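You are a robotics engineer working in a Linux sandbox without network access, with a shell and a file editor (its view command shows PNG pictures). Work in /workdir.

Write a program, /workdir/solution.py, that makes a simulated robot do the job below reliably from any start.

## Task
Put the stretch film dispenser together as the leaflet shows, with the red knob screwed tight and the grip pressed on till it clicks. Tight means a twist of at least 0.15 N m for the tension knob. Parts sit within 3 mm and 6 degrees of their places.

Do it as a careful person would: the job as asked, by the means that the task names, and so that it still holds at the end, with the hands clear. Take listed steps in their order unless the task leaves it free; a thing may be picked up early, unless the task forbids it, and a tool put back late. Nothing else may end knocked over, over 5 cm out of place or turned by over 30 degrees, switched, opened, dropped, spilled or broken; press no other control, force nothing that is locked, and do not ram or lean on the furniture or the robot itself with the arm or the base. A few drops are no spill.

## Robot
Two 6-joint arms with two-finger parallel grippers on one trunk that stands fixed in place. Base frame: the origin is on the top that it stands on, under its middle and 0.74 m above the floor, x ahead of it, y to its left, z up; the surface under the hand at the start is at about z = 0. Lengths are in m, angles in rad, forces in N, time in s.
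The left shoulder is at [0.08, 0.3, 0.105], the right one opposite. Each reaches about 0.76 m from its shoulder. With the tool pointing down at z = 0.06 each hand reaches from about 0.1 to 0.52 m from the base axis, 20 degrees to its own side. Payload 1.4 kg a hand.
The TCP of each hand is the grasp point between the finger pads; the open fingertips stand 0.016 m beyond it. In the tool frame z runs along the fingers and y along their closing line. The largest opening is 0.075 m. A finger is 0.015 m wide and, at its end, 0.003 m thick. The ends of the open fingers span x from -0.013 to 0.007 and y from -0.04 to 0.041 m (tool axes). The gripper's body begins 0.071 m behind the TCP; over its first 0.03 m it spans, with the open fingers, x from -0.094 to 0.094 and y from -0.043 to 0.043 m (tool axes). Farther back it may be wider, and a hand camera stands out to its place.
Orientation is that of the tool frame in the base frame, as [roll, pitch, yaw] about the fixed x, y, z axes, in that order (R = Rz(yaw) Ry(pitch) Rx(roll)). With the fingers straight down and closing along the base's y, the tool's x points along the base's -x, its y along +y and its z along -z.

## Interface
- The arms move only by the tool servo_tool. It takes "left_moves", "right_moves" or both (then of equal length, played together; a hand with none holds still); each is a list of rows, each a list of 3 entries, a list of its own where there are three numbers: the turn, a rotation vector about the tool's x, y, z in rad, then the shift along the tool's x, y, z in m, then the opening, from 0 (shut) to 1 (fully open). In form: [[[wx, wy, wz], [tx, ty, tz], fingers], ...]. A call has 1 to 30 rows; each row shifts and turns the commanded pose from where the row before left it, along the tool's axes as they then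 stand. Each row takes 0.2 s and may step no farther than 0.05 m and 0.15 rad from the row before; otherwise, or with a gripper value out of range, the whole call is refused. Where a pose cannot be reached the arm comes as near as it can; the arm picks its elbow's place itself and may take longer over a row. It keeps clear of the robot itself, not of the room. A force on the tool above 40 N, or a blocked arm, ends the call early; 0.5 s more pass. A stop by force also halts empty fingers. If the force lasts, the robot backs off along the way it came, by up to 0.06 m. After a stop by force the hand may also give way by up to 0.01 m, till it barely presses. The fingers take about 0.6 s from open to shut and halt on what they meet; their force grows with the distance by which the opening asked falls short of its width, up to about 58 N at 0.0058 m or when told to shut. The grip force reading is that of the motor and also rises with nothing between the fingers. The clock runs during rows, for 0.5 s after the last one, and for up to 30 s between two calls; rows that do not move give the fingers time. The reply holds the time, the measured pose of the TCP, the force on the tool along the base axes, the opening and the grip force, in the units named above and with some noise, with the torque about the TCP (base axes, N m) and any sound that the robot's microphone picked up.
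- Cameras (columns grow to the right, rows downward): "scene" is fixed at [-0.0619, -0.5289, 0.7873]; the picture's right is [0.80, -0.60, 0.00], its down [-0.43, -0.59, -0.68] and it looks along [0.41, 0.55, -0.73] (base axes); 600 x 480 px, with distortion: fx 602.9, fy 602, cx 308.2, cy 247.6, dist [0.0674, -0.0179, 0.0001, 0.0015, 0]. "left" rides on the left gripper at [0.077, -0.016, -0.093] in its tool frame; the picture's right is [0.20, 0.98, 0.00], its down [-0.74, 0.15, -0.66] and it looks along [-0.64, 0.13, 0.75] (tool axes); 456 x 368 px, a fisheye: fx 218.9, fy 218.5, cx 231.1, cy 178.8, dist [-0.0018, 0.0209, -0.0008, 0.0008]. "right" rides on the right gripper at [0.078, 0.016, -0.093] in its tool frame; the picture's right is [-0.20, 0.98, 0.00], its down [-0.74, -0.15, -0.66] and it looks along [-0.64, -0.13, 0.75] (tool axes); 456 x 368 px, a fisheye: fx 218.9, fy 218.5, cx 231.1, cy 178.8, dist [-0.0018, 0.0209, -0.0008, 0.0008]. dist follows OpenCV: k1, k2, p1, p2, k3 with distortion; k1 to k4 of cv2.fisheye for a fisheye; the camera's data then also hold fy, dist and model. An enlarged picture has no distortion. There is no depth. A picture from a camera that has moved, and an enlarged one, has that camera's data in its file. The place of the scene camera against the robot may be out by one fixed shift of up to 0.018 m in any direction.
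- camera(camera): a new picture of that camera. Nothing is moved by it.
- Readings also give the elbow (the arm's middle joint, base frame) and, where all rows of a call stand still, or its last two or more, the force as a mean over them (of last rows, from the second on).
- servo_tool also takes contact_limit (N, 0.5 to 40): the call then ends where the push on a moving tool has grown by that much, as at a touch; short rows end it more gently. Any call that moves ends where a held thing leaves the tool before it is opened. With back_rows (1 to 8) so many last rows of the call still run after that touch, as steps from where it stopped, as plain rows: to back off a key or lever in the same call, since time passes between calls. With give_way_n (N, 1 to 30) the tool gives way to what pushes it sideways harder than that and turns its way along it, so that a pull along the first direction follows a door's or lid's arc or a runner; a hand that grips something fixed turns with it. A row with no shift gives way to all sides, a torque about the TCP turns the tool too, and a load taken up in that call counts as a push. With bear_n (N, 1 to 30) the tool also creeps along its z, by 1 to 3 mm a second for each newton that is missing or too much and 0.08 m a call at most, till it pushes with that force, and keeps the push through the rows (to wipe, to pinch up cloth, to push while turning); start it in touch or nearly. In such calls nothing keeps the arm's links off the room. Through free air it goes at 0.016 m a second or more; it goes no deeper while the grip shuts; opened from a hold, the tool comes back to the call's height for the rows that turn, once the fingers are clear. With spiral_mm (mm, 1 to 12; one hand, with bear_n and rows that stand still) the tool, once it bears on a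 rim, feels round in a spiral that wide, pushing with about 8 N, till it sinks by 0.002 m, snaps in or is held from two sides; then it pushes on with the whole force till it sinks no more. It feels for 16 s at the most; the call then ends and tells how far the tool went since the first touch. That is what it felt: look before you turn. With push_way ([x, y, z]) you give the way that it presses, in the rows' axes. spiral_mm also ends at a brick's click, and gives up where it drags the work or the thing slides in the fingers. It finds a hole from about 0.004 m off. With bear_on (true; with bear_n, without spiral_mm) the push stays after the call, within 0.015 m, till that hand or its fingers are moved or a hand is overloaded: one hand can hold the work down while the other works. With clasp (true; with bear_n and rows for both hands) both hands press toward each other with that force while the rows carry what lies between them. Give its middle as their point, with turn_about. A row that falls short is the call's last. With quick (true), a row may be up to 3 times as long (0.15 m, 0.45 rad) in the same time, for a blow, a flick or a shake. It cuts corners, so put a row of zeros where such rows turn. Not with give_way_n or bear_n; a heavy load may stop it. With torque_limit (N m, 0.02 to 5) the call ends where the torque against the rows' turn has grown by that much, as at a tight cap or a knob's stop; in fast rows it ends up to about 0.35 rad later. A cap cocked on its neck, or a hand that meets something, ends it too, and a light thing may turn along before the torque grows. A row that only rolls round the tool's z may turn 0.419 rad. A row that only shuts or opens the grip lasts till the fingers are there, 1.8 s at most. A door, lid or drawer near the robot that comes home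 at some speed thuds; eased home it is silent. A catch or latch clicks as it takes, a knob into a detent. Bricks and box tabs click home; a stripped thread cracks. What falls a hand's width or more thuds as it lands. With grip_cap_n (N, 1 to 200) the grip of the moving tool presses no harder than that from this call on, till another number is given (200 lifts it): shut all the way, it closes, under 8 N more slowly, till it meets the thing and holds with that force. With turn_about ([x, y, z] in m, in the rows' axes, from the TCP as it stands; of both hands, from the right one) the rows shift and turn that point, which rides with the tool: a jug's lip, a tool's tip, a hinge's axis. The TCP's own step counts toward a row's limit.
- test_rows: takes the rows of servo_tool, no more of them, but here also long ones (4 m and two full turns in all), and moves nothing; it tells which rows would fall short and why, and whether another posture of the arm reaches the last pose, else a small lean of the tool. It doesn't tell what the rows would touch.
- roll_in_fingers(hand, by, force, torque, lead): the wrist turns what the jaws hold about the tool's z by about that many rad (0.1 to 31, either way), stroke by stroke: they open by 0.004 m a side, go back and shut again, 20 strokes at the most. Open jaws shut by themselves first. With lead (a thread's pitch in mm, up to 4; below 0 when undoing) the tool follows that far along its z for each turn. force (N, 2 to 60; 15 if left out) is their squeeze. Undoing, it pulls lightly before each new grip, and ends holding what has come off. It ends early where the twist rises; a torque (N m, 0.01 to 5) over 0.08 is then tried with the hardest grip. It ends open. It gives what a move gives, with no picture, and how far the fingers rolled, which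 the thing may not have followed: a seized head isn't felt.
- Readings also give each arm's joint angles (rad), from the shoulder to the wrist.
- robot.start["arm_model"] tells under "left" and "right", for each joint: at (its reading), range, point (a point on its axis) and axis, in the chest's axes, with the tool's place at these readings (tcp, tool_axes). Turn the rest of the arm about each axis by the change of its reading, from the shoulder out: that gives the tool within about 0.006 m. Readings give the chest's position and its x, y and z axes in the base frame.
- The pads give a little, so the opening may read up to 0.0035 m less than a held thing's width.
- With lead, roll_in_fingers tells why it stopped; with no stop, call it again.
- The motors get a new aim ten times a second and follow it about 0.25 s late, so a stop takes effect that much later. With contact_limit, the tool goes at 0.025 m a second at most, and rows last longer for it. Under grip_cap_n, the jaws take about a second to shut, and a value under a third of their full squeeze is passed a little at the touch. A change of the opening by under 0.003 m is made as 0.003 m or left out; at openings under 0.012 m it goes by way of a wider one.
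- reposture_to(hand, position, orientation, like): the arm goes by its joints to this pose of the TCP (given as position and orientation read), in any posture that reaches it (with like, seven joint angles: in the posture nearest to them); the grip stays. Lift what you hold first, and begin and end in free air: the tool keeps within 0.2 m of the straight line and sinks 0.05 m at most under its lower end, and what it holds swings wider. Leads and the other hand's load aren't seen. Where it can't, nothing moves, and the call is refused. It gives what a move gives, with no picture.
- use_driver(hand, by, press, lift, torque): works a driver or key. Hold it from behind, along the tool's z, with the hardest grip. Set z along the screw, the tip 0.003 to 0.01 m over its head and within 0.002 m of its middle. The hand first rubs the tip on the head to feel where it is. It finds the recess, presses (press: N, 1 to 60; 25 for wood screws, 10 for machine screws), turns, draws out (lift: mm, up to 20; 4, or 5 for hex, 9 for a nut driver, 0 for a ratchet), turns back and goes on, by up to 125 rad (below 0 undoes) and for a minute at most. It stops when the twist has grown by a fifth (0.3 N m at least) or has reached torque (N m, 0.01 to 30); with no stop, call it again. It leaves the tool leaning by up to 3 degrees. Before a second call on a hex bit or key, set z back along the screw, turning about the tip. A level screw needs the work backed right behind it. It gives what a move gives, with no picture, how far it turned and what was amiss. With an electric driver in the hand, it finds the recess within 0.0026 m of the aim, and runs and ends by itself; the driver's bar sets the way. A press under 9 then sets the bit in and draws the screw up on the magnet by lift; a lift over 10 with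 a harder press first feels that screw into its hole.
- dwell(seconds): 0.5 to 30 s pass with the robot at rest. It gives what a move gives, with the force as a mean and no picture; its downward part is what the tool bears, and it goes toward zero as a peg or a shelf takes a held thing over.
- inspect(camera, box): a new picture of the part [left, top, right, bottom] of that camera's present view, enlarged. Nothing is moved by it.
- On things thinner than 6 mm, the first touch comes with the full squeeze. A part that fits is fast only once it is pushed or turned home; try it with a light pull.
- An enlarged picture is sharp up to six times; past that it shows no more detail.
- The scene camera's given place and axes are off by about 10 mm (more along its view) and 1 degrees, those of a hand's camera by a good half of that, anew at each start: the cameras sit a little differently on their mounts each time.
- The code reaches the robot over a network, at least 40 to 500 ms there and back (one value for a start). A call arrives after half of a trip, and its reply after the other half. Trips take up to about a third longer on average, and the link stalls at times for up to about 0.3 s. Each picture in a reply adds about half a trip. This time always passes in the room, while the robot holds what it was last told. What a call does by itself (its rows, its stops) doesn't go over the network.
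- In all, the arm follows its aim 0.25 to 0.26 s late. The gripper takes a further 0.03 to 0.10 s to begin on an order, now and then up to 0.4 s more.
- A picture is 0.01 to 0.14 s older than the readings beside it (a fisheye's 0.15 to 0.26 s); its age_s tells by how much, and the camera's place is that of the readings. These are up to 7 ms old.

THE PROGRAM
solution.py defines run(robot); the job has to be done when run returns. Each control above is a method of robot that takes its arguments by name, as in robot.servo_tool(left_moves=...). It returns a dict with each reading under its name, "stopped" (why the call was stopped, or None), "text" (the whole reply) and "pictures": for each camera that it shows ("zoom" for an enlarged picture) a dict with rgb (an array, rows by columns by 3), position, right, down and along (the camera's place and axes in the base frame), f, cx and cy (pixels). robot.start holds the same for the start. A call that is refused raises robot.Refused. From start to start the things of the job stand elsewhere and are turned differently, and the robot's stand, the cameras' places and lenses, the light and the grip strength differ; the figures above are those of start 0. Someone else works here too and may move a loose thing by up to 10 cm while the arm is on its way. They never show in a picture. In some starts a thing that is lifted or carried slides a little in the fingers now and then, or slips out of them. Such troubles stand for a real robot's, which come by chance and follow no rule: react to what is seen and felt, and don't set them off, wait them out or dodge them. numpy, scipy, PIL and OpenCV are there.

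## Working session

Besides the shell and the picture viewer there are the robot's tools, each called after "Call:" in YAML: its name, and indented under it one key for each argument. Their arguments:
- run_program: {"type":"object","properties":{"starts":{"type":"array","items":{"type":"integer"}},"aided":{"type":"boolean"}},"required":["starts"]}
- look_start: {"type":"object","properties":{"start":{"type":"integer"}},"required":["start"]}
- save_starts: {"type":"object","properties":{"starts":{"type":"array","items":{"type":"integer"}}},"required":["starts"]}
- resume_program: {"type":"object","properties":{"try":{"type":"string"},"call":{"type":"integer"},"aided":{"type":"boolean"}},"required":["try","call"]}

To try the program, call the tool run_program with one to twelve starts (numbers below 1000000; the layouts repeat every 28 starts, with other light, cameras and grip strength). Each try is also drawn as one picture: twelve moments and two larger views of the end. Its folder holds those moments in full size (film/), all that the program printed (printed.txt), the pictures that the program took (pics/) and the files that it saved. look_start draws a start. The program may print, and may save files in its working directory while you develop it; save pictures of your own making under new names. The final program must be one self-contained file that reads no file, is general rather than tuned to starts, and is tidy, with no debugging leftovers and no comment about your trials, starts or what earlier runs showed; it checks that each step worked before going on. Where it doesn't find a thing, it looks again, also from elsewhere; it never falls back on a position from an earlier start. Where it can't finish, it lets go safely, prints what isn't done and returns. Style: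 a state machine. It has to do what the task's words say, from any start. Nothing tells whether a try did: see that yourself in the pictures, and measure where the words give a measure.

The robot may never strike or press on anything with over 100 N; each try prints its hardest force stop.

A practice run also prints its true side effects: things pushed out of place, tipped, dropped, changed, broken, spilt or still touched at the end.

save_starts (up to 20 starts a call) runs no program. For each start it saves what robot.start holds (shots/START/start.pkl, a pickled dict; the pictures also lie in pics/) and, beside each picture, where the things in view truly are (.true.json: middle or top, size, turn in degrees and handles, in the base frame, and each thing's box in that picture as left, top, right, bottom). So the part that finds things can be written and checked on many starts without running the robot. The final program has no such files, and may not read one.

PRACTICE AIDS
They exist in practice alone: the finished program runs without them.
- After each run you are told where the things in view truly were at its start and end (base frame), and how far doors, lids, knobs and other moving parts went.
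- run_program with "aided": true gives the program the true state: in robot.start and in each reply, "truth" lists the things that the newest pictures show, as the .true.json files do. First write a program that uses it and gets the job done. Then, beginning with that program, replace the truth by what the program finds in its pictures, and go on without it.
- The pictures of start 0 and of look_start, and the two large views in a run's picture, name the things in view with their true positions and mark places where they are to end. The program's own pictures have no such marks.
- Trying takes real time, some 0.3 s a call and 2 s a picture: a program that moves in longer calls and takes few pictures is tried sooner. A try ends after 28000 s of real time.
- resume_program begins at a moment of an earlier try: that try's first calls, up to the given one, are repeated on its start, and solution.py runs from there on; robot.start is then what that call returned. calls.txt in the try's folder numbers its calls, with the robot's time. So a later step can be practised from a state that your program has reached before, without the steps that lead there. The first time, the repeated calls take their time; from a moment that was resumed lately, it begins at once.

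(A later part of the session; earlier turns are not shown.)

```bash
cd /workdir && sed -n 900,1400p solution.py
```

```text
        place = next((p for p in places if norm((apply(T, kind.middle) - apply(p[0], kind.middle))[:2]) < 0.03), None)
        if place is None:
            places.append([T])
        elif all(abs(T[2, 2] - U[2, 2]) > 0.5 for U in place):
            place.append(T)
    return places[:4]


def stands_out(view, tone, shape, T, cover, faintly):
    """Whether the picture has this tone where a shape is, clearly or else faintly."""
    bodies, free = bodies_of(shape, inv(view.camera) @ T), ~view.mask(cover, 3)
    inner = view.mask(bodies)
    rim = view.mask(bodies, 10) & ~inner & free
    if (inner & free).sum() < 200 or rim.sum() < 50:
        return False
    if tone == "dark":
        return np.percentile(view.light[rim], 65) - np.median(view.light[inner & free]) > (0.1 if faintly else 0.25)
    return (view.strength(tone)[inner & free] > 0.15).mean() > (0.2 if faintly else 0.35)


def match(view, shape, T, axes, leeway, cover, reach, slide=None):
    """Fit a shape that is expected at T, with its leeway in `axes`; the fit's pose is in the base frame.

    With slide, the shape is first moved along the level, by up to that angle of view, onto a patch of its tone."""
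    local, expected = moved(shape, inv(axes) @ T), inv(view.camera) @ axes
    start = expected
    if slide:
        slid = slide_onto(view, local, shape[0][0], expected, cover, slide)[:3, 3]
        up = expected[:3, 2]
        start = pose(slid * (expected[:3, 3] @ up) / (slid @ up), expected[:3, :3])
    fit = fit_outline(view, local, expected, leeway, cover, start, reach)
    return fit._replace(pose=view.camera @ fit.pose @ inv(axes) @ T)


def lay_plate(view, T, cover):
    """The pose near T in which the frame's plate reaches, to all sides, as far as the blue patch there does."""
    to_camera, ways = inv(view.camera) @ T, np.array([level(angle * DEG)[:2] for angle in np.arange(0, 360, 7.5)]).T
    expected = view.mask([apply(to_camera, FRAME.corners)], 20)
    patch = max(patches(view, "blue", view.mask(cover)), key=lambda patch: (patch & expected).sum(), default=expected)
    pixels = np.argwhere(patch)[:, ::-1]
    ends, reaches = pixels[(pixels @ ways).argmax(axis=0)], (pixels @ ways).max(axis=0)
    free = view.shows(ends, view.mask(cover, 3))

    def misfits(x):
        beyond = (view.project(apply(to_camera @ twist(x), FRAME.corners)) @ ways).max(axis=0) - reaches
        return np.r_[np.where(free, beyond, np.minimum(beyond, 0)) / 4, x / ROUGHLY]

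    return T @ twist(least_squares(misfits, np.zeros(6), loss="soft_l1", x_scale=ROUGHLY).x)


def match_resting(view, kind, poses, cover, thorough, doubt):
    """Fit a loose part that rests near one of these poses; None if it is not there.

    A thorough search also tries every other way in which it may have come to rest there.
    doubt gives, for a pose, what is to be taken off a fit's support."""
    def trials(poses, lean, handicap):
        for T, slide in product(poses, (0.2, None)):
            leeway = [0.03, 0.03, 0.005, lean, lean, 0.3]
            fit = match(view, kind.shape, T, pose(apply(T, kind.middle)), leeway, cover, 0.04, slide)
            lowest, askew = apply(fit.pose, kind.corners)[:, 2].min(), np.abs(kind.rests - lean_of(fit.pose)).min()
            merit = fit.support - handicap - doubt(fit.pose) - 0.06 * (not kind.ready(fit.pose))
            merit -= 0.3 * max(0, askew - 0.12) + ((lowest - np.clip(lowest, 0, BOARD)) / 0.03) ** 2
            likely = merit > 0.58 and fit.points > 40
            if likely and stands_out(view, kind.tone, kind.shape, fit.pose, cover, faintly=merit > 0.73):
                yield merit, fit

    def turned(T, angles):
        return [spun(T, apply(T, kind.middle), angle * DEG) for angle in angles]

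    turns = (0, 180) if kind is GRIP else kind.turns
    found = list(trials([U for T in poses for U in turned(kind.settled(T), turns)], 0.015, 0))
    if thorough and all(merit < 0.75 for merit, _ in found):
        rests = [pose(apply(poses[0], kind.middle) * [1, 1, 0]) @ kind.resting(lean) for lean in kind.rests]
        every = [U for T in rests for U in turned(T, range(0, 360, 30) if lies(T) else turns)]
        found += trials(poses + every, 0.1, 0.04)
    return next(iter(ranked(found)), None)


def see_fingers(arm, least_support):
    """Find how the camera truly sits against the fingers; tells whether that worked."""
    view = arm.look(apply(arm.tool, box([0.004, -0.009], [-0.045, 0.045], [0.016, -0.01])), 0.008)
    local, expected, fits = moved(finger_shape(arm.width), pose(-TIP)), inv(arm.given_mount) @ pose(TIP), []
    for depth in (0, -0.007, 0.007, -0.014, 0.014):
        slid = slide_onto(view, local, "dark", raised(expected, depth), [], 0.12)
        fits.append(fit_outline(view, local, expected, [0.008] * 6, [], pose(slid[:3, 3], expected[:3, :3]), 0.03))
    best = best_of(fits)
    if best.support > least_support:
        arm.mount = arm.finger_mount = pose(TIP) @ inv(best.pose)
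    return best.support > least_support


def see_load(arm, least_support=0.58):
    """Measure how the part sits in the fingers, in which it may have slid and swung; tells whether it was seen."""
    kind, T, tip, across = arm.load, arm.tool @ arm.held, apply(arm.tool, TIP), arm.tool[:3, 1]
    slid = [raised(turn_about(tip, rot(across * swung * DEG)) @ T, -down * MM)
            for down in (0, 8, 16, 24, 32) for swung in (0, -14, 14)]
    best, leeway = None, [0.008, 0.002, 0.008, 0.015, 0.12, 0.015]
    for guesses in ([T], slid):
        view = arm.look(np.vstack([apply(U, kind.corners) for U in guesses]), 0.008)
        if view is None or abs(arm.width - arm.span) > 0.008:
            return False
        for U, reach in product(guesses, (0.025, 0.08)):
            fit = match(view, arm.load_shape, U, view.tool @ pose(TIP), leeway, view.fingers, reach)
            if best is None or fit.support > best.support + 0.05 * (U is not T):
                best = fit
        if best.support > 0.75:
            break
    if best.support > least_support:
        arm.held = inv(arm.tool) @ best.pose
    return best.support > least_support


def calibrate(arms, fits, frame):
    """Set the joints' offsets and the cameras' mounts so that all fits of the frame agree; gives its pose."""
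    sights = [(arms.index(fit.view.arm), fit.view.joints, inv(fit.view.camera) @ fit.pose) for fit in fits]

    def unpack(x):
        errors = x[3:].reshape(len(arms), 9)
        mounts = [turn_about(TIP, rot(error[6:])) @ arm.finger_mount for arm, error in zip(arms, errors)]
        return pose([x[0], x[1], BOARD], rot(Z * x[2])), errors[:, :6], mounts

    def misfits(x):
        T, offsets, mounts = unpack(x)
        return np.array([untwist(inv(T) @ arms[k].chain.forward(joints + offsets[k]) @ mounts[k] @ seen)
                         for k, joints, seen in sights]) / ([0.0015] * 3 + [0.006] * 3)

    spread = np.r_[[10] * 3, ([0.04] * 6 + [0.008] * 3) * len(arms)]
    x = np.r_[frame[:2, 3], heading(frame[:3, 0]), np.zeros(9 * len(arms))]
    x = least_squares(lambda x: np.r_[misfits(x).ravel(), x / spread], x, loss="soft_l1", f_scale=2, x_scale=0.01).x
    frame, offsets, mounts = unpack(x)
    for arm, offset, mount in zip(arms, offsets, mounts):
        arm.offsets, arm.mount = offset, mount
    return frame


class Eyes:
    """Measures things with the hands' cameras and notes them in the room.

    thorough also allows for fallen parts; mistakes lists the parts that were not where they seemed, with the places."""

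    def __init__(self, room):
        self.room, self.thorough, self.mistakes = room, False, []

    def cover(self, view, kind=None, T=None):
        """What may hide a thing at T, or else all that is known, as bodies in the camera's axes."""
        def in_front(points, by):
            eye = view.camera[:2, 3]
            return T is None or norm(points[..., :2] - eye).min() < norm(apply(T, kind.middle)[:2] - eye) - by

        bodies = [body for other, U in self.room.loose.items() if other is not kind
                  for body in bodies_of(other.shape, U) if in_front(body, 0.02)]
        if self.room.frame is not None and kind is not FRAME:
            standing = self.room.shape()[2:]
            bodies += [body for body in bodies_of(standing, self.room.frame) if in_front(body.mean(axis=0), 0.01)]
        for holder in (view.arm, view.arm.other):
            if holder.load not in (None, kind):
                bodies += bodies_of(holder.load.shape, holder.tool @ holder.held)
        return view.fingers + [apply(inv(view.camera), body) for body in bodies]

    def see_frame(self, arm, T, rough=False, behind=()):
        """Fit the frame, which stands near T, maybe behind some bodies; None if it is not seen well."""
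        shape = self.room.shape()
        view = arm.look(np.vstack(bodies_of(shape, T))[::5], 0.035 if rough else 0.008)
        if view is None:
            return None
        cover = self.cover(view, FRAME, T) + [apply(inv(view.camera), body) for body in behind]
        if rough:
            starts = [lay_plate(view, U, cover) for U in (T, T @ pose(R=rot(Z * np.pi)))]
            fit = best_of(match(view, shape, U, U, ROUGHLY, cover, reach) for U in starts for reach in (0.04, 0.09))
            return fit if fit.support > 0.7 and fit.points > 80 else None
        leeway = [0.005, 0.005, 0.005, 0.012, 0.012, 0.02]
        fit = best_of(match(view, shape, T, T, leeway, cover, reach) for reach in (0.02, 0.05, 0.09))
        return fit if fit.points > 45 and fit.support > (0.6 if fit.points > 80 else 0.7) else None

    def see_rod(self, arm):
        """Fit the bare part of the held part's rod alone; None if it is not seen well."""
        kind, T = arm.load, self.room.frame
        shape = [(tone, body) for tone, body in self.room.shape() if tone == "steel" and body[0, 0] * kind.rod_x > 0]
        view = arm.look(np.vstack(bodies_of(shape, T)), 0.012) if shape else None
        if view is None:
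            return None
        tip, cover = T @ seat_of(kind, kind.rod_top), self.cover(view, FRAME, T)
        across = unit(np.cross(tip[:3, 3] - view.camera[:3, 3], Z))
        shifts = [pose(across * shift) for shift in np.arange(-9, 9.1, 1.5) * MM]
        fit = best_of(match(view, shape, S @ T, S @ tip, [0.003] * 3 + [0.01, 0.01, 0.001], cover, 0.015)
                      for S in shifts)
        return fit if fit.support > 0.68 and fit.points > 30 else None

    def see_loose(self, arm, kind, poses, wary=False):
        """Measure a part that rests near one of these poses, off its rod; tells whether it was there.

        A wary look asks the more of a fit, the more of the part is hidden and the oftener its place has misled."""
        view = arm.look(apply(poses[0], kind.corners), 0.015)
        if view is None:
            return False
        cover = self.cover(view, kind, poses[0])
        hidden = view.mask(cover, 3)

        def doubt(T):
            shown = view.shows(view.project(apply(inv(view.camera) @ T, kind.corners)), hidden).mean()
            misled = sum(other is kind and norm(place - apply(T, kind.middle)) < 0.04 for other, place in self.mistakes)
            return wary * (0.35 * (1 - shown) + 0.08 * min(misled, 2))

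        fit = match_resting(view, kind, poses, cover, self.thorough, doubt)
        if not fit or self.room.is_on_rod(kind, fit.pose):
            return False
        self.room.loose[kind] = fit.pose
        return True

    def see_again(self, arm, kind):
        """Measure anew a loose part whose place is known; tells whether it is still there."""
        room = self.room
        return self.see_perched(arm) if room.is_perched(kind) else self.see_loose(arm, kind, [room.loose[kind]])

    def see_neighbours(self, arm, kind):
        """Measure anew the loose parts that are near this one."""
        room = self.room
        for other in list(room.loose):
            if other is not kind and norm(room.middle(other) - room.middle(kind)) < 0.15:
                self.see_again(arm, other)

    def scan(self, arm, kinds):
        """Look for parts in a wide picture from where the hand is."""
        view = arm.look()
        for kind in kinds:
            self.room.loose.pop(kind, None)
        for kind in kinds:
            for poses in sightings(view, kind, self.cover(view), self.thorough):
                if self.see_loose(arm, kind, poses, wary=self.thorough):
                    break

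    def see_from_side(self, arm, T):
        """The pose in the frame of the part that an arm holds near T, as the other arm's camera sees it."""
        frame = self.see_frame(arm.other, self.room.frame)
        view = frame and arm.other.look(apply(frame.pose @ T, arm.load.corners), 0.012)
        if not view:
            return None
        expected = frame.pose @ T
        cover = view.fingers + bodies_of(finger_shape(arm.width), inv(view.camera) @ expected @ inv(arm.held))
        fit = best_of(match(view, arm.load_shape, expected, expected, [0.003] * 3 + [0.05, 0.05, 0.02], cover, reach)
                      for reach in (0.015, 0.04))
        return inv(frame.pose) @ fit.pose if fit.support > 0.6 and fit.points > 30 else None

    def line_up(self, arm, height):
        """Measure the held part against its rod at this height; tells whether the rod was seen.

        Each of the two cameras is trusted across its line of sight."""
        fit = self.see_frame(arm, self.room.frame) or self.see_rod(arm)
        if fit:
            self.room.frame = levelled(fit.pose, seat_of(arm.load, height)[:3, 3])
        to_frame = inv(self.room.frame)
        own = to_frame @ arm.tool @ arm.held
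        side = self.see_from_side(arm, own)
        if side is not None:
            lines = [unit(own[:3, 3] - (to_frame @ a.tool @ a.mount)[:3, 3]) for a in (arm, arm.other)]
            along = [np.outer(line, line) for line in lines]
            shift = [np.eye(3) - 0.97 * along[0] if fit else 0.03 * np.eye(3), np.eye(3) - 0.97 * along[1]]
            turn = [A + 0.1 * np.eye(3) for A in along]
            move = np.linalg.solve(sum(shift), shift[1] @ (side[:3, 3] - own[:3, 3]))
            lean = np.linalg.solve(sum(turn), turn[1] @ rotvec(swing(own[:3, 2], side[:3, 2])))
            arm.held = inv(to_frame @ arm.tool) @ pose(own[:3, 3] + move, rot(lean) @ own[:3, :3])
        return bool(fit) or side is not None

    def see_seat(self, arm, kind):
        """The pose of a part's seat as this arm sees it, and whether the frame could be seen for that."""
        frame = self.see_frame(arm, self.room.frame, behind=bodies_of(kind.shape, self.room.frame @ seat_of(kind)))
        return (frame.pose if frame else self.room.frame) @ seat_of(kind), bool(frame)

    def see_fitted(self, arm, kind, doubtful=False):
        """Tells whether a part has come down its rod; if that is doubtful, it has to show clearly."""
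        seat, sure = self.see_seat(arm, kind)
        view = arm.look(apply(seat, kind.corners), 0.02)
        if view is None:
            return False
        shape, cover = plain(kind.shape[-1:] if kind is ORANGE_PLUG else kind.shape), self.cover(view, kind, seat)
        leeway = [0.0007 if sure else 0.004] * 2 + [0.003, 0.01, 0.01, 0.15]
        guesses = [seat @ pose(Z * up * MM, rot(Z * turn * DEG)) for up in range(-3, 21, 3) for turn in kind.turns]
        fit = best_of(match(view, shape, T, T, leeway, cover, 0.012) for T in guesses)
        down = -0.003 < (inv(seat) @ fit.pose)[2, 3] < (0.02 if kind in (KNOB, GRIP) else 0.003)
        seen = fit.support > (0.7 if doubtful else 0.55) and fit.points > 40
        if not (seen and down) or doubtful and not stands_out(view, kind.tone, shape, fit.pose, cover, faintly=True):
            return False
        self.room.fitted.append(kind)
        if kind is KNOB:
            self.room.knob = levelled(fit.pose, KNOB.middle)
        return True

    def see_perched(self, arm):
        """Tells whether the roll stands round the spindle on top of the black plug; it then counts as loose."""
        seat, _ = self.see_seat(arm, ROLL)
        known = self.room.loose.get(ROLL)
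        guesses = [raised(seat, up * MM) for up in (0, 8, 16, 24)] if known is None else [known]
        view = arm.look(np.vstack([apply(T, ROLL.corners) for T in guesses]), 0.015)
        if view is None:
            return False
        cover, leeway = self.cover(view, ROLL, seat), [0.005, 0.005, 0.005, 0.1, 0.1, 0.1]
        fit = best_of(match(view, ROLL.shape, T, T @ pose(ROLL.middle), leeway, cover, reach)
                      for T in guesses for reach in (0.04, 0.1))
        off = (inv(seat) @ fit.pose)[:3, 3]
        perched = fit.support > 0.7 and fit.points > 40 and off[2] > 0.008 and norm(off[:2]) < 0.025
        if not (perched and stands_out(view, ROLL.tone, ROLL.shape, fit.pose, cover, faintly=False)):
            return False
        self.room.loose[ROLL] = fit.pose
        return True

    def see_knob(self, arm):
        """Measure where the knob is on the spindle and how its lobes stand; tells whether it was seen."""
        view = arm.look(apply(self.room.knob, KNOB.corners), 0.008)
        if view is None:
            return False
        guesses = [self.room.knob @ pose(R=rot(Z * turn * DEG)) for turn in KNOB.turns]
        leeway = [0.002, 0.002, 0.003, 0.015, 0.015, 0.15]
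        fit = best_of(match(view, plain(KNOB.shape), T, T, leeway, view.fingers, reach)
                      for T in guesses for reach in (0.015, 0.035))
        if fit.support > 0.55:
            self.room.knob = levelled(fit.pose, KNOB.middle)
        return fit.support > 0.55


# ---------------------------------------------------------------- choosing poses

FAR = 0.58
TIGHT_ROOMS = (0.0, -0.003, -0.006)

# A way to grip a part: its pose on the board, its pose in the hand, its width there and the opening of the fingers.
Grasp = namedtuple("Grasp", "kind arm place held span opening")


def hover(kind, grip, T, above):
    """A tool's pose on a part at T, raised till the fingertips are this far above the part."""
    return raised(grip, apply(T, kind.corners)[:, 2].max() + above - apply(grip, TIP)[2])


def overlook(arm, kind, grip, T):
    """The pose over such a grip from which the part is looked at first; None if it cannot be reached."""
    return arm.aloft(grip, hover(kind, grip, T, 0.05)[2, 3])


def standing_grips(kind, T, bearing):
    """The tool's poses on a part that stands at T, each with the part's pose as then counted and its awkwardness."""
    for spin in np.arange(0, 360, 60 if kind is KNOB else 12) * DEG:
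        U = T @ pose(R=rot(Z * spin))
        turn = abs(wrap(heading(U[:3, 0]) - bearing)) / DEG
        if turn < 105:
            for tilt in np.r_[kind.tilt + np.array([0, -4, 6, 12]) * DEG, np.array([2, 12, 44]) * DEG]:
                R, tip = tool_axes(0, tilt), kind.tip + 0.006 * max(0, tilt - kind.tilt)
                yield U @ pose(Z * tip - R @ TIP, R), U, turn / 25 + abs(tilt - kind.tilt) / DEG / 5


def lying_grips(kind, T):
    """The same for a part that lies or is upside down; the farther the hand can then right it, the better."""
    tilts = np.array([0, -10, 10, -20, 20, -30, 32, 44]) * DEG
    for U in [T] + [T @ turn_about(kind.middle, rot(X * np.pi))] * kind.reversible:
        waist, ground = apply(U, Z * kind.waist), apply(U, kind.corners)[:, 2].min()
        first, step = (heading(U[:3, 2]), 180) if lies(U) else (heading(U[:3, 0]), 60 if kind is KNOB else 20)
        for yaw, tilt in product(first + np.arange(0, 360, step) * DEG, tilts):
            R, lowest = tool_axes(yaw, tilt), ground + 0.004 + 0.005 * abs(tilt)
            tip = waist + R[:, 2] * np.clip((waist[2] - lowest) / np.cos(tilt), 0.004, 0.0105)
            grip = raised(pose(tip - R @ TIP, R), max(0, lowest - tip[2]))
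            yield grip, U, abs(tilt) / DEG / 10 + (kind is not GRIP) * lean_left(inv(grip) @ U) / DEG / 2


def settings(arm):
    """The ways to set the held part down at the origin, the best first; each with the pose that it then drops into."""
    kind = arm.load
    if kind is GRIP:
        rest = kind.resting(kind.rests[0])
        yield rest @ pose(R=rot(-Z * (heading(arm.held[2, :3]) + 30 * DEG))), rest
        yield kind.resting(0), kind.resting(0)
        return
    points = np.vstack([kind.corners, apply(inv(arm.held), finger_points(round(arm.span, 3)))])
    for lean in sorted(np.r_[0, righting_tilt(arm.held) - np.arange(-38, 47, 7) * DEG], key=abs):
        R = rot(arm.held[1, :3] * lean)
        T = pose(Z * (BOARD - (points @ R[2]).min()) - R @ kind.middle * [1, 1, 0], R)
        for rest, most in zip(kind.rests, kind.settles):
            if rest - 5 * DEG <= abs(lean) <= most + 2 * DEG and apply(T, kind.corners)[:, 2].min() < BOARD + 0.02:
                yield T, pose(R=rot(Z * heading(R[:, 2]))) @ kind.resting(rest)


class Planner:
    """Chooses grasps, places and poses; picks counts how often something was picked for the part that is due."""

    def __init__(self, room, left, right):
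        self.room, self.left, self.right = room, left, right
        self.picks = 0

    def fitter(self, kind):
        return self.right if kind is GRIP else self.left

    def grasps(self, arm, kind, T, least=0.003):
        """Ways to grip a part that rests at T with this much room, best first; failed picks stir their order."""
        room, found, chance = self.room, [], np.random.default_rng(self.picks)
        span = kind.width if kind.ready(T) else 2 * kind.radius - 0.003 * (kind is KNOB)
        grips = standing_grips(kind, T, arm.bearing(T[:3, 3])) if lean_of(T) <= 0.5 else lying_grips(kind, T)
        for grip, U, awkward in grips:
            poses = [grip, raised(grip, 0.035), hover(kind, grip, T, 0.008)]
            for opening, merit in ((kind.opening, 0), (span + 0.009, -8)):
                clear = min(room.clearance(arm, V, opening, [kind]) for V in poses)
                over = overlook(arm, kind, grip, T) if clear > least else None
                if over is not None and room.clearance(arm, over, opening, [kind]) > 0.008:
                    merit += min(clear, 0.016) / MM - awkward + chance.normal() * np.clip(self.picks - 2, 0, 4)
                    found.append((merit, Grasp(kind, arm, U, inv(grip) @ U, span, opening)))
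                    break
        return ranked(found)

    def spins(self, arm, kind, held, poses, skip=(), spare=1.0):
        """The free spins about the vertical for these poses of a held part, best first; spare scales the room asked."""
        found = []
        for spin in np.arange(0, 360, 8) * DEG:
            tools = [spun(T, apply(T, kind.middle), spin) @ inv(held) for T in poses]
            slack = min(arm.slack(T) for T in tools)
            if slack > 0.075 + 0.025 * spare:
                turn = abs(wrap(facing(tools[0]) - arm.bearing(tools[0][:3, 3]))) / DEG
                clear = min(self.room.clearance(arm, T, kind.opening, skip) for T in tools)
                if clear > 0.003 * spare:
                    found.append((min(clear, 0.025) / MM - turn / 10 + min(slack, 0.25) * 20, spin))
        return ranked(found)

    def fitting_spin(self, arm, kind, held, spare=0.3):
        """The spin with which a part so held can go over its rod; None if there is none."""
        heights = (kind.rod_top + 0.03, max(kind.seat, kind.rod_top - 0.05))
        poses = [self.room.frame @ seat_of(kind, height) for height in heights]
        return next(iter(self.spins(arm, kind, held, poses, self.room.fitted, spare)), None)

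    def fitting_grasps(self, kind, T):
        """The grasps of a part that rests at T with which it can be fitted."""
        arm = self.fitter(kind)
        if kind.ready(T) and norm((apply(T, kind.middle) - arm.base)[:2]) < FAR:
            for spare, grasp in product((1.8, 1), self.grasps(arm, kind, T)[:20]):
                if self.fitting_spin(arm, kind, grasp.held, spare) is not None:
                    yield grasp

    def any_grasps(self, kind, *rooms):
        """The grasps of a loose part by either hand; the right one goes first unless the part is far from it."""
        T = self.room.loose[kind]
        arms = sorted((self.left, self.right), key=lambda arm: norm(T[:3, 3] - arm.base) + 0.17 * (arm is self.left))
        for least, arm in product(rooms, arms):
            yield from self.grasps(arm, kind, T, least)[:10]

    def choices(self, kind):
        """What may be picked when this part is due, best first.

        Parts that the roll would box in, or that are in the way, are picked to be moved aside."""
        room, loose = self.room, self.room.loose
        others = sorted(set(loose) - {kind}, key=lambda other: norm(loose[other][:3, 3] - loose[kind][:3, 3]))
        for other in others:
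            if kind is ROLL and norm((room.middle(other) - apply(room.frame, X * SPINDLE_X))[:2]) < 0.1:
                yield from self.any_grasps(other, 0.003, *TIGHT_ROOMS)
        yield from self.fitting_grasps(kind, loose[kind])
        yield from self.any_grasps(kind, 0.003)
        for other in others:
            if norm(loose[other][:3, 3] - loose[kind][:3, 3]) < 0.17:
                yield from self.any_grasps(other, 0.003)
        yield from self.any_grasps(kind, *TIGHT_ROOMS)

    def pick(self, due):
        """The best grasp to which there is a free way."""
        self.picks += 1
        for most_lack in (0.006, 0.02):
            for grasp in self.choices(due):
                kind, arm, T, held, _, arm.opening = grasp
                if self.room.route(arm, overlook(arm, kind, T @ inv(held), T))[1] < most_lack:
                    return grasp
        raise Setback(f"the {due.name} cannot be gripped where it is")

    def promising(self, arm, kind, T):
        """Whether a part that rests at T can be fitted from there, or else be righted a good deal further."""
        if kind.ready(T):
            return any(self.fitting_grasps(kind, T))
        return any(lean_left(grasp.held) <= max(0.1, lean_of(T) - 0.9) for grasp in self.grasps(arm, kind, T)[:1])

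    def place(self, arm, lift):
        """A free pose on the board for the held part, with room to come down by lift; a promising one if possible."""
        room, kind = self.room, arm.load
        sides = (-1, 1) if arm is self.left and kind is not GRIP else (-1,)
        spots = [room.frame[:3, 3] * [1, 1, 0] + [x, side * y, 0]
                 for x, y, side in product(np.arange(-0.06, 0.1, 0.03), np.arange(0.26, 0.1, -0.03), sides)]
        spots.sort(key=lambda p: 0.1 * norm(p - self.fitter(kind).base) - min(room.gap(p[None] + Z * 0.017), 0.085))
        for choosy, (setting, rest), spot in product((True, False), settings(arm), spots):
            T = pose(spot) @ setting
            for spin in self.spins(arm, kind, arm.held, [T, raised(T, lift)])[:None if lies(rest) else 1]:
                ends = [pose(spot, rot(Z * (spin + more * DEG))) @ rest for more in (0, -20, 20)]
                free = room.gap(apply(ends[0], kind.corners)) > 0.008
                if free and (not choosy or all(self.promising(arm, kind, U) for U in ends)):
                    return spun(T, spot, spin)
        raise Setback(f"there is no room to set the {kind.name} down")

    def vantage(self, watcher, target):
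        """A pose from which an arm sees a point from the side of the other arm's camera; None if there is none."""
        worker = watcher.other
        hand = apply(worker.tool, np.vstack([HAND_POINTS, finger_points(FULL_OPENING)]))
        own = unit(target - (worker.tool @ worker.mount)[:3, 3])
        usual = (0.26, 0.31), (32, 42), [(28, 0)]
        wider = (0.21, 0.26), (22, 32, 42, 55), product((28, 14), (0, -18, 18))
        for choice in (usual, wider):
            found = []
            for T in self.room.vantages(watcher, target, *choice, 0.025):
                sight = target - (T @ watcher.mount)[:3, 3]
                apart = norm(apply(T, np.vstack([HAND_POINTS, TIP]))[:, None] - hand).min()
                merit = min(abs(np.cross(own, unit(sight))[2]), 0.75) - norm(sight) + min(watcher.slack(T), 0.4) / 4
                if apart > 0.06 and (merit > 0 or choice is wider):
```

```bash
cd /workdir && sed -n 1400,1912p solution.py
```

```text
                if apart > 0.06 and (merit > 0 or choice is wider):
                    found.append((merit, T))
            if found:
                return ranked(found)[0]
        return None

    def pressing(self, arm):
        """The tool's pose on the rubber grip, in its axes, with the fingertips on its top."""
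        seat = self.room.frame @ seat_of(GRIP)
        for tilt in range(8, 40, 4):
            R = tool_axes(0, tilt * DEG)
            touch = pose(Z * GRIP.height - R @ TIP, R)
            spins = self.spins(arm, GRIP, inv(touch), [seat, raised(seat, 0.04)], [GRIP])
            if spins:
                return pose(R=rot(Z * spins[0])) @ touch
        raise Setback("the top of the rubber grip cannot be reached")


# ---------------------------------------------------------------- the job

# The limits on the steps of the whole job and on the setbacks with any one part.
MOST_STEPS, MOST_SETBACKS = 500, 15
# The twist in N m at which the knob counts as tight; the joints' friction makes up a part of the reading.
TIGHT = 0.48


class Job:
    """A state machine: each state does one step, checks it and gives the next state; a setback leads to recover.

    rise > learn_fingers > find_frame > learn_arms > survey > choose
    choose > pick > relay > choose
    choose > pick > bring > thread > check_seat > choose
                            thread > start_knob > reach_knob > grip_knob <> turn_knob > choose
    choose > press > choose

    kind is the part that is due, arm the one at work, and spin the turn with which its load goes over the rod."""

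    def __init__(self, robot):
        readings = dict(robot.start)
        self.left, self.right = self.arms = [Arm(robot, readings, side) for side in ("left", "right")]
        self.left.other, self.right.other = self.right, self.left
        self.room = Room()
        self.eyes, self.plan = Eyes(self.room), Planner(self.room, self.left, self.right)
        self.kind, self.arm, self.spin = PARTS[0], self.left, None
        self.sights, self.frame, self.tight, self.setbacks = [], None, False, 0
        self.troubles = (Setback, robot.Refused, ValueError, cv2.error)

    def run(self):
        state = self.rise
        for _ in range(MOST_STEPS):
            try:
                state = state()
            except self.troubles as trouble:
                print("Setback:", trouble)
                self.setbacks, self.eyes.thorough = self.setbacks + 1, True
                state = self.recover if self.setbacks <= MOST_SETBACKS else None
            if state is None:
                break
        self.finish()

    @property
    def clicked(self):
        return self.left.clicked or self.right.clicked

    @property
    def missing(self):
        """The parts whose places are not known, those that are easiest to tell first."""
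        known = [*self.room.things(), self.left.load, self.right.load]
        return [kind for kind in (ROLL, KNOB, COLLAR, ORANGE_PLUG, DISC, GRIP, BLACK_PLUG) if kind not in known]

    # ---- moves

    def park(self, arm, yaw=25, reach=0.24, lean=28):
        home = arm.outstretched(yaw, reach, lean, 0.26)
        if home is None or norm(arm.tool[:3, 3] - home[:3, 3]) > 0.03:
            self.room.travel(arm, home)

    def use(self, arm):
        """Take the other arm out of this one's way."""
        if arm.other.tool[1, 3] * arm.other.outward < 0.3:
            self.park(arm.other)
        self.arm = arm

    def lookouts(self, attempt):
        """Take the hands in turn to places that overlook the board; each attempt has other places."""
        reach, yaws = ((0.26, (10, -35)), (0.32, (-55, -12, 30)), (0.22, (45, -5, -50)))[attempt]
        for arm, yaw in product(self.arms, yaws):
            self.use(arm)
            self.room.travel(arm, arm.outstretched(yaw, reach, 15, 0.235))
            yield arm

    def watch(self, watcher, height):
        """Bring an arm's camera to where it sees the due part's rod at this height."""
        watcher.opening = FULL_OPENING
        vantage = self.plan.vantage(watcher, apply(self.room.frame, [self.kind.rod_x, 0, height]))
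        if vantage is not None:
            self.room.travel(watcher, vantage)

    def look_at_rod(self):
        """Tells whether either camera finds the part that is due, and was lost after a pick, on its rod."""
        kind = self.kind
        for arm in (self.right, self.left) if self.plan.picks and kind in self.missing else ():
            self.use(arm)
            self.watch(arm, kind.rod_top)
            if self.eyes.see_fitted(arm, kind, doubtful=True) or kind is ROLL and self.eyes.see_perched(arm):
                return True
        return False

    def lift_clear(self, arm):
        """Raise the fingertips or the load over the rod that they are at; elsewhere lean and draw in if need be."""
        T = arm.tool
        low = apply(T, [TIP] if arm.load is None else apply(arm.held, arm.load.corners))[:, 2].min()
        at_rod = self.room.frame is not None and self.room.gap(T[None, :3, 3], self.room.loose) < 0.04
        rise = max(0.035, BOARD + self.kind.rod_top + 0.02 - low) if at_rod else 0.05
        inwards = (0, 0.02, 0.05) if not at_rod else (0,) if arm.load is None else ()
        goals = [arm.aloft(pose(-inward * level(arm.bearing(T[:3, 3]))) @ T, T[2, 3] + rise) for inward in inwards]
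        arm.line(next((goal for goal in goals if goal is not None), raised(T, rise)), 0.012, rest=1)

    def put_away(self, arm):
        """Set a part that is still held down in a free place."""
        if arm.load and arm.load not in self.room.fitted:
            self.lift_clear(arm)
            self.relay()

    def let_go(self, arm):
        """Free the hand; a part that is still held is first lowered till it touches something."""
        if arm.load and arm.load not in self.room.fitted:
            arm.play([arm.row(pose(arm.tool[2, :3] * -0.01))] * 25, contact_limit=6)
        arm.open(arm.opening)
        if self.room.flight(arm, arm.tool) < 0.015:
            self.lift_clear(arm)

    def check_load(self, arm):
        """Measure the held part; each new pick of it makes do with a poorer view."""
        if not see_load(arm, max(0.35, 0.62 - 0.04 * self.plan.picks)):
            raise Setback(f"the {arm.load.name} does not sit well in the hand")

    def on_rod(self, height, aside=(0, 0, 0)):
        """The tool's pose that has the held part on its rod, with its foot at this height."""
        return self.room.frame @ pose(aside) @ seat_of(self.kind, height, self.spin) @ inv(self.arm.held)

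    def foot(self):
        """Where the held part's foot is in the frame, counted from the foot of its rod."""
        return (inv(self.room.frame @ seat_of(self.kind, 0)) @ self.arm.tool @ self.arm.held)[:3, 3]

    def aim_at(self, mouth):
        """Hold the part just over the tip at this height, and correct its pose by what the cameras see."""
        arm, seen = self.arm, mouth < self.kind.rod_top
        for _ in range(3):
            arm.line(self.on_rod(mouth + 0.015), 0.007, rest=1)
            arm.pause()
            self.check_load(arm)
            seen |= self.eyes.line_up(arm, mouth)
            off = inv(self.on_rod(self.foot()[2]) @ arm.held) @ arm.tool @ arm.held
            if seen and norm(off[:3, 3]) < 0.004 and norm(off[:2, 2]) < 3 * DEG:
                break
        if not seen:
            raise Setback(f"the rod for the {self.kind.name} is not seen")

    def enter(self, mouth, depth):
        """Ease the held part this far over the tip at this height; where it catches, lift it and aim anew."""
        arm = self.arm
        for attempt in range(7):
            self.aim_at(mouth)
            aim, aside = arm.aim, 0.0013 * level(attempt * 2.4) * (attempt > 1)
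            for height in mouth + np.linspace(0.011, -depth, 2 + int((0.011 + depth) / 0.004)):
                arm.line(self.on_rod(height, aside), 0.003)
                for radius in (0.003, 0.005):
                    if self.foot()[2] > height + 0.004 and height < mouth - 0.006:
                        arm.wiggle(radius)
                if self.foot()[2] > height + 0.008:
                    break
            if self.foot()[2] < mouth - depth / 2:
                return
            arm.retrace(aim, 0.005)
        raise Setback(f"the {self.kind.name} does not go onto its rod")

    def lower(self, end):
        """Lower the held part along its rod, which may guide it a little aside; tells whether it got to this height."""
        arm, start = self.arm, self.foot()[2]
        for height in np.linspace(start, end, 2 + int((start - end) / 0.015))[1:]:
            aim = arm.aim
            arm.line(self.on_rod(height, np.clip(self.foot(), -0.0008, 0.0008) * [1, 1, 0]), 0.005)
            if self.foot()[2] > height + 0.009:
                arm.wiggle(0.004)
            if self.foot()[2] > height + 0.009:
                arm.retrace(aim, 0)
                return False
        return True

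    def at_knob(self, yaw):
        """The tool's pose on the knob with this heading."""
        R = tool_axes(yaw, KNOB.tilt)
        return pose(self.room.knob[:3, 3] + Z * KNOB.tip - R @ TIP, R)

    def swing_round(self, goal):
        """Swing the open hand round the knob to this heading."""
        start = facing(self.arm.tool)
        yaws = np.linspace(start, goal, int(abs(goal - start) / 0.13) + 2)[1:]
        self.arm.follow([self.at_knob(yaw) for yaw in yaws], rest=1)

    def twist_knob(self, sink):
        """Turn the held knob clockwise as far as the arm can, or till it is tight; tells whether it is tight."""
        arm, knob = self.arm, self.room.knob
        start, idle = knob @ inv(arm.held), arm.read("ft_torque")[2]

        def turned(angle):
            return raised(spun(start, knob[:3, 3], -angle), -sink * min(1, 4 * angle))

        def angle_now():
            return -heading((arm.tool @ inv(start))[:3, 0])

        most = 0
        while most < 120 * DEG and arm.slack(turned(most + DEG)) > 0.075:
            most += DEG
        stroke = [turned(angle) for angle in np.linspace(0, most, int(most / 0.13) + 2)[1:]]
        free = arm.follow(stroke, rest=2, torque_limit=0.3)
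        torque = arm.read("ft_torque")[2] - idle
        for step in range(16 if torque > 0.2 or not free else 0):
            if torque > TIGHT or angle_now() > most + DEG or (step > 4 and torque < 0.15):
                break
            arm.line(turned(angle_now() + 3 * DEG), rest=2)
            torque = arm.read("ft_torque")[2] - idle
        self.room.knob = spun(knob, knob[:3, 3], -angle_now())
        return torque > TIGHT

    # ---- states

    def rise(self):
        """Raise both hands over the things."""
        for arm in self.arms:
            start = arm.tool
            for height, lean in ((0.17, 13), (0.24, 24)):
                arm.line(pose([start[0, 3], start[1, 3], height], tool_axes(0, lean * DEG)))
        return self.learn_fingers

    def learn_fingers(self):
        """See where the fingertips truly are in each hand's picture, against another background if need be."""
        places = (25, 0.24, 28), (0, 0.27, 35), (45, 0.24, 45), (-20, 0.22, 25), (10, 0.3, 55)
        for arm in self.arms:
            for least_support, place in product((0.78, 0.6), places):
                self.park(arm, *place)
                if see_fingers(arm, least_support):
                    break
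            else:
                raise Setback(f"the {arm.side} fingers were not made out")
        return self.find_frame

    def find_frame(self):
        """Look over the board till the frame is seen."""
        for attempt in range(3):
            for arm in self.lookouts(attempt):
                view = arm.look()
                for poses in sightings(view, FRAME, view.fingers):
                    fit = self.eyes.see_frame(arm, poses[0], rough=True)
                    if fit:
                        self.sights = [fit]
                        self.room.frame = calibrate(self.arms, self.sights, fit.pose)
                        self.room.floor = BOARD + ROLL.height
                        return self.learn_arms
        raise Setback("the frame was not found")

    def learn_arms(self):
        """Look at the frame from many sides, to learn how the arms truly stand."""
        room = self.room
        for arm in self.arms:
            self.use(arm)
            target = apply(room.frame, Z * 0.05)
            poses = room.vantages(arm, target, (0.22, 0.27, 0.33), (10, 20, 30, 42), [(17, 0)], 0.045)
            been = [fit.view.joints for fit in self.sights if fit.view.arm is arm]
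            seen = len(been)
            while poses and seen < 6:
                novelty = [min([norm(arm.joints(T) - joints) for joints in been], default=0) for T in poses]
                room.travel(arm, poses.pop(int(np.argmax(novelty))))
                been.append(arm.joints(arm.tool))
                fit = self.eyes.see_frame(arm, room.frame, rough=True)
                if fit and fit.pose[:3, 0] @ room.frame[:3, 0] > 0.9:
                    self.sights.append(fit)
                    room.frame, seen = calibrate(self.arms, self.sights, room.frame), seen + 1
            if seen < 4:
                raise Setback(f"the {arm.side} camera has not seen the frame often enough")
        self.frame, self.setbacks = room.frame, 0
        return self.survey

    def survey(self):
        """Look over the board till each part's place is known; one that left the hand may also be on its rod."""
        room = self.room
        room.floor = BOARD + (ROLL.height if ROLL in self.missing else 0.05)
        left_at_rod = norm((self.arm.tool[:3, 3] - apply(room.frame, X * self.kind.rod_x))[:2]) < 0.06
        if left_at_rod and self.look_at_rod():
            return self.choose
        for attempt in range(3):
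            for arm in self.lookouts(attempt):
                self.eyes.scan(arm, self.missing)
                if not self.missing:
                    return self.choose
            if self.look_at_rod():
                return self.choose
        raise Setback("not found: " + ", ".join(kind.name for kind in self.missing))

    def choose(self):
        """Go on with what the leaflet shows next."""
        room = self.room
        room.frame, room.floor = self.frame, BOARD
        if KNOB in room.fitted and not self.tight:
            return self.reach_knob
        if GRIP in room.fitted:
            return None if self.clicked else self.press
        due = next(kind for kind in PARTS if kind not in room.fitted)
        if due is not self.kind:
            self.kind, self.plan.picks, self.setbacks = due, 0, 0
        return self.survey if self.missing else self.pick

    def pick(self):
        """Take the part that is due, or one that is in its way, after two looks at it from close by."""
        room, eyes = self.room, self.eyes
        kind, arm, T, held, span, opening = self.plan.pick(self.kind)
        perched, over = room.is_perched(kind), overlook(arm, kind, T @ inv(held), T)
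        self.use(arm)
        room.travel(arm, over)
        room.loose[kind] = T
        for first in (True, False):
            if not eyes.see_again(arm, kind):
                eyes.mistakes.append((kind, room.middle(kind)))
                arm.line(over, rest=1)
                eyes.scan(arm, [kind])
                raise Setback(f"the {kind.name} was not seen where it had been")
            change = untwist(inv(T) @ room.loose[kind])
            if norm(change[:3]) > 0.015 or norm(change[3:] / [1, 1, 3]) > 0.17:
                return self.choose
            T = room.loose[kind]
            if first:
                eyes.see_neighbours(arm, kind)
                if room.clearance(arm, T @ inv(held), opening, [kind]) < 0:
                    raise Setback(f"there is too little room round the {kind.name}")
                arm.line(hover(kind, T @ inv(held), T, 0.008), 0.012, rest=1)
        arm.come_down(T @ inv(held))
        arm.held = inv(arm.tool) @ T
        del room.loose[kind]
        arm.shut(kind, span)
        if perched:
            self.lift_clear(arm)
        else:
            arm.line(raised(arm.tool, 0.035), 0.008, rest=1)
        self.check_load(arm)
        due = kind is self.kind and arm is self.plan.fitter(kind) and kind.ready(T)
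        self.spin = self.plan.fitting_spin(arm, kind, arm.held) if due else None
        return self.relay if self.spin is None else self.bring

    def relay(self):
        """Set the held part down where, and how, it can be taken better."""
        arm, kind = self.arm, self.arm.load
        self.use(arm)
        lift = 0.05 if kind is ROLL else 0.04
        T = self.plan.place(arm, lift)
        self.room.travel(arm, raised(T, lift) @ inv(arm.held))
        see_load(arm)
        arm.line(raised(T, 0.008) @ inv(arm.held), 0.008)
        arm.line(raised(T, -0.003) @ inv(arm.held), 0.004)
        arm.open(kind.opening)
        arm.line(hover(kind, arm.tool, T, 0.015), 0.012, rest=1)
        rest = T if kind is GRIP else pose(apply(T, kind.middle) * [1, 1, 0]) @ kind.resting(0)
        if not self.eyes.see_loose(arm, kind, [rest]):
            self.eyes.scan(arm, [kind])
        return self.choose

    def bring(self):
        """Carry a tall part to beside its rod, and see there that it has not slid down so far as to hit the tip."""
        arm, kind, room = self.arm, self.kind, self.room
        self.use(arm)
        over = self.on_rod(kind.rod_top + 0.03)
        side = heading(arm.tool[:3, 3] - over[:3, 3])
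        beside = [pose(0.06 * level(side + turn * DEG)) @ over for turn in (0, 40, -40, 80, -80, 120, -120)]
        beside = [T for T in beside if room.flight(arm, T) > 0.025]
        if kind.height > 0.05 and beside:
            room.travel(arm, beside[0])
            self.check_load(arm)
            self.spin = self.plan.fitting_spin(arm, kind, arm.held)
        return self.relay if self.spin is None else self.thread

    def thread(self):
        """Lower the part over its rod as far as the hand can follow it, and let it go."""
        arm, kind, room, top = self.arm, self.kind, self.room, self.kind.rod_top
        self.left.clicked = self.right.clicked = False
        room.travel(arm, self.on_rod(top + 0.03))
        self.watch(arm.other, top + 0.015)
        self.check_load(arm)
        self.enter(top, 0.008 if kind is KNOB else 0.013)
        if kind is KNOB:
            return self.start_knob
        if kind is ROLL:
            self.lower(BLACK_PLUG.seat + BLACK_PLUG.height + 0.03)
            self.enter(BLACK_PLUG.seat + BLACK_PLUG.height, 0.015)
        end = self.foot()[2]
        while end > kind.seat and room.clearance(arm, self.on_rod(end - MM), kind.opening, room.fitted) > 0.007:
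            end -= MM
        if not self.lower(end) and self.foot()[2] > top - 0.02:
            raise Setback(f"the {kind.name} sticks on its rod")
        arm.open(kind.opening)
        if kind is GRIP:
            arm.line(self.on_rod(top + 0.03), 0.012, rest=1)
        else:
            self.lift_clear(arm)
        return self.check_seat

    def check_seat(self):
        """See that the part has come to rest in its place."""
        if not any(self.eyes.see_fitted(arm, self.kind) for arm in (self.arm.other, self.arm)):
            raise Setback(f"the {self.kind.name} is not seen in its place")
        return self.choose

    def start_knob(self):
        """Give the knob its first turn, so that the thread takes it."""
        arm = self.arm
        self.room.knob = self.on_rod(self.foot()[2]) @ arm.held
        self.room.fitted.append(KNOB)
        self.twist_knob(0.003)
        arm.open(KNOB.opening)
        self.lift_clear(arm)
        return self.reach_knob

    def reach_knob(self):
        """See the knob on the spindle, and put the open fingers round it."""
        arm, room = self.plan.fitter(KNOB), self.room
        self.use(arm)
        arm.opening = KNOB.opening
        for turn in (0, 0.5, -0.5):
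            yaw = arm.bearing(room.knob[:3, 3]) + turn
            room.travel(arm, arm.aloft(self.at_knob(yaw), self.at_knob(yaw)[2, 3] + 0.035))
            if self.eyes.see_knob(arm):
                arm.line(self.at_knob(yaw), 0.008)
                return self.grip_knob
        room.fitted.remove(KNOB)
        raise Setback("the knob is not on the spindle")

    def grip_knob(self):
        """Go back round the knob as far as the arm can, and take it by two flats."""
        arm, room = self.arm, self.room
        yaws = arm.bearing(room.knob[:3, 3]) + np.arange(-70, 71) * DEG
        farthest = max((yaw for yaw in yaws if arm.slack(self.at_knob(yaw)) > 0.07), default=facing(arm.tool))
        self.swing_round(farthest)
        self.eyes.see_knob(arm)
        past_flat = (farthest - heading(room.knob[:3, 0]) + 4 * DEG) % (60 * DEG) - 4 * DEG
        yaw = farthest - max(past_flat, 0)
        self.swing_round(yaw)
        arm.held = inv(self.at_knob(yaw)) @ room.knob
        arm.shut(KNOB, KNOB.width)
        return self.turn_knob

    def turn_knob(self):
        """Make one stroke; when the knob is tight, see that it is also down."""
        arm = self.arm
        tight = self.twist_knob(0.0005)
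        arm.open(KNOB.opening)
        if not tight:
            return self.grip_knob
        self.eyes.see_knob(arm)
        self.lift_clear(arm)
        if (inv(self.room.frame) @ self.room.knob)[2, 3] > KNOB.seat + 0.004:
            raise Setback("the knob sticks before it is down")
        self.tight = True
        return self.choose

    def press(self):
        """Push the rubber grip down with the shut fingertips till it clicks."""
        room, arm = self.room, self.left
        self.use(arm)
        touch = seat_of(GRIP) @ self.plan.pressing(arm)
        arm.opening = FULL_OPENING
        room.travel(arm, raised(room.frame @ touch, 0.04))
        fit = self.eyes.see_frame(arm, room.frame)
        if fit:
            room.frame = levelled(fit.pose, [POST_X, 0, POST_TOP])
        arm.open(0)
        for up in (0.015, 0.008):
            arm.line(raised(room.frame @ touch, up), 0.005)
        aim = arm.aim
        for _ in range(18):
            arm.line(raised(arm.tool, -0.005), rest=2)
            if arm.read("wrist_force")[2] > (15 if self.clicked else 33):
                break
        arm.retrace(aim, 0.025)
        arm.open(FULL_OPENING)
        if not self.clicked:
            raise Setback("the rubber grip has not clicked")
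        return self.choose

    def recover(self):
        """Get the working hand into free air and go on from what is known."""
        arm, room = self.arm, self.room
        if self.frame is None:
            return self.learn_fingers if room.frame is None else self.learn_arms
        if arm.load is KNOB and KNOB in room.fitted:
            arm.open(KNOB.opening)
        if room.flight(arm, arm.tool) < 0.015:
            self.lift_clear(arm)
        return self.relay if arm.load else self.choose

    def finish(self):
        """Set down what is still held, take the hands away and tell what is not done."""
        for step, arm in product((self.put_away, self.let_go, self.park), (self.arm, self.arm.other)):
            try:
                step(arm)
            except self.troubles as trouble:
                print("Setback:", trouble)
        undone = [f"the {kind.name} is not fitted" for kind in PARTS if kind not in self.room.fitted]
        undone += ["the knob is not tight"] * (not self.tight) + ["the grip has not clicked"] * (not self.clicked)
        print("Not done: " + "; ".join(undone) if undone else "The dispenser is put together.")


def run(robot):
    Job(robot).run()
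```

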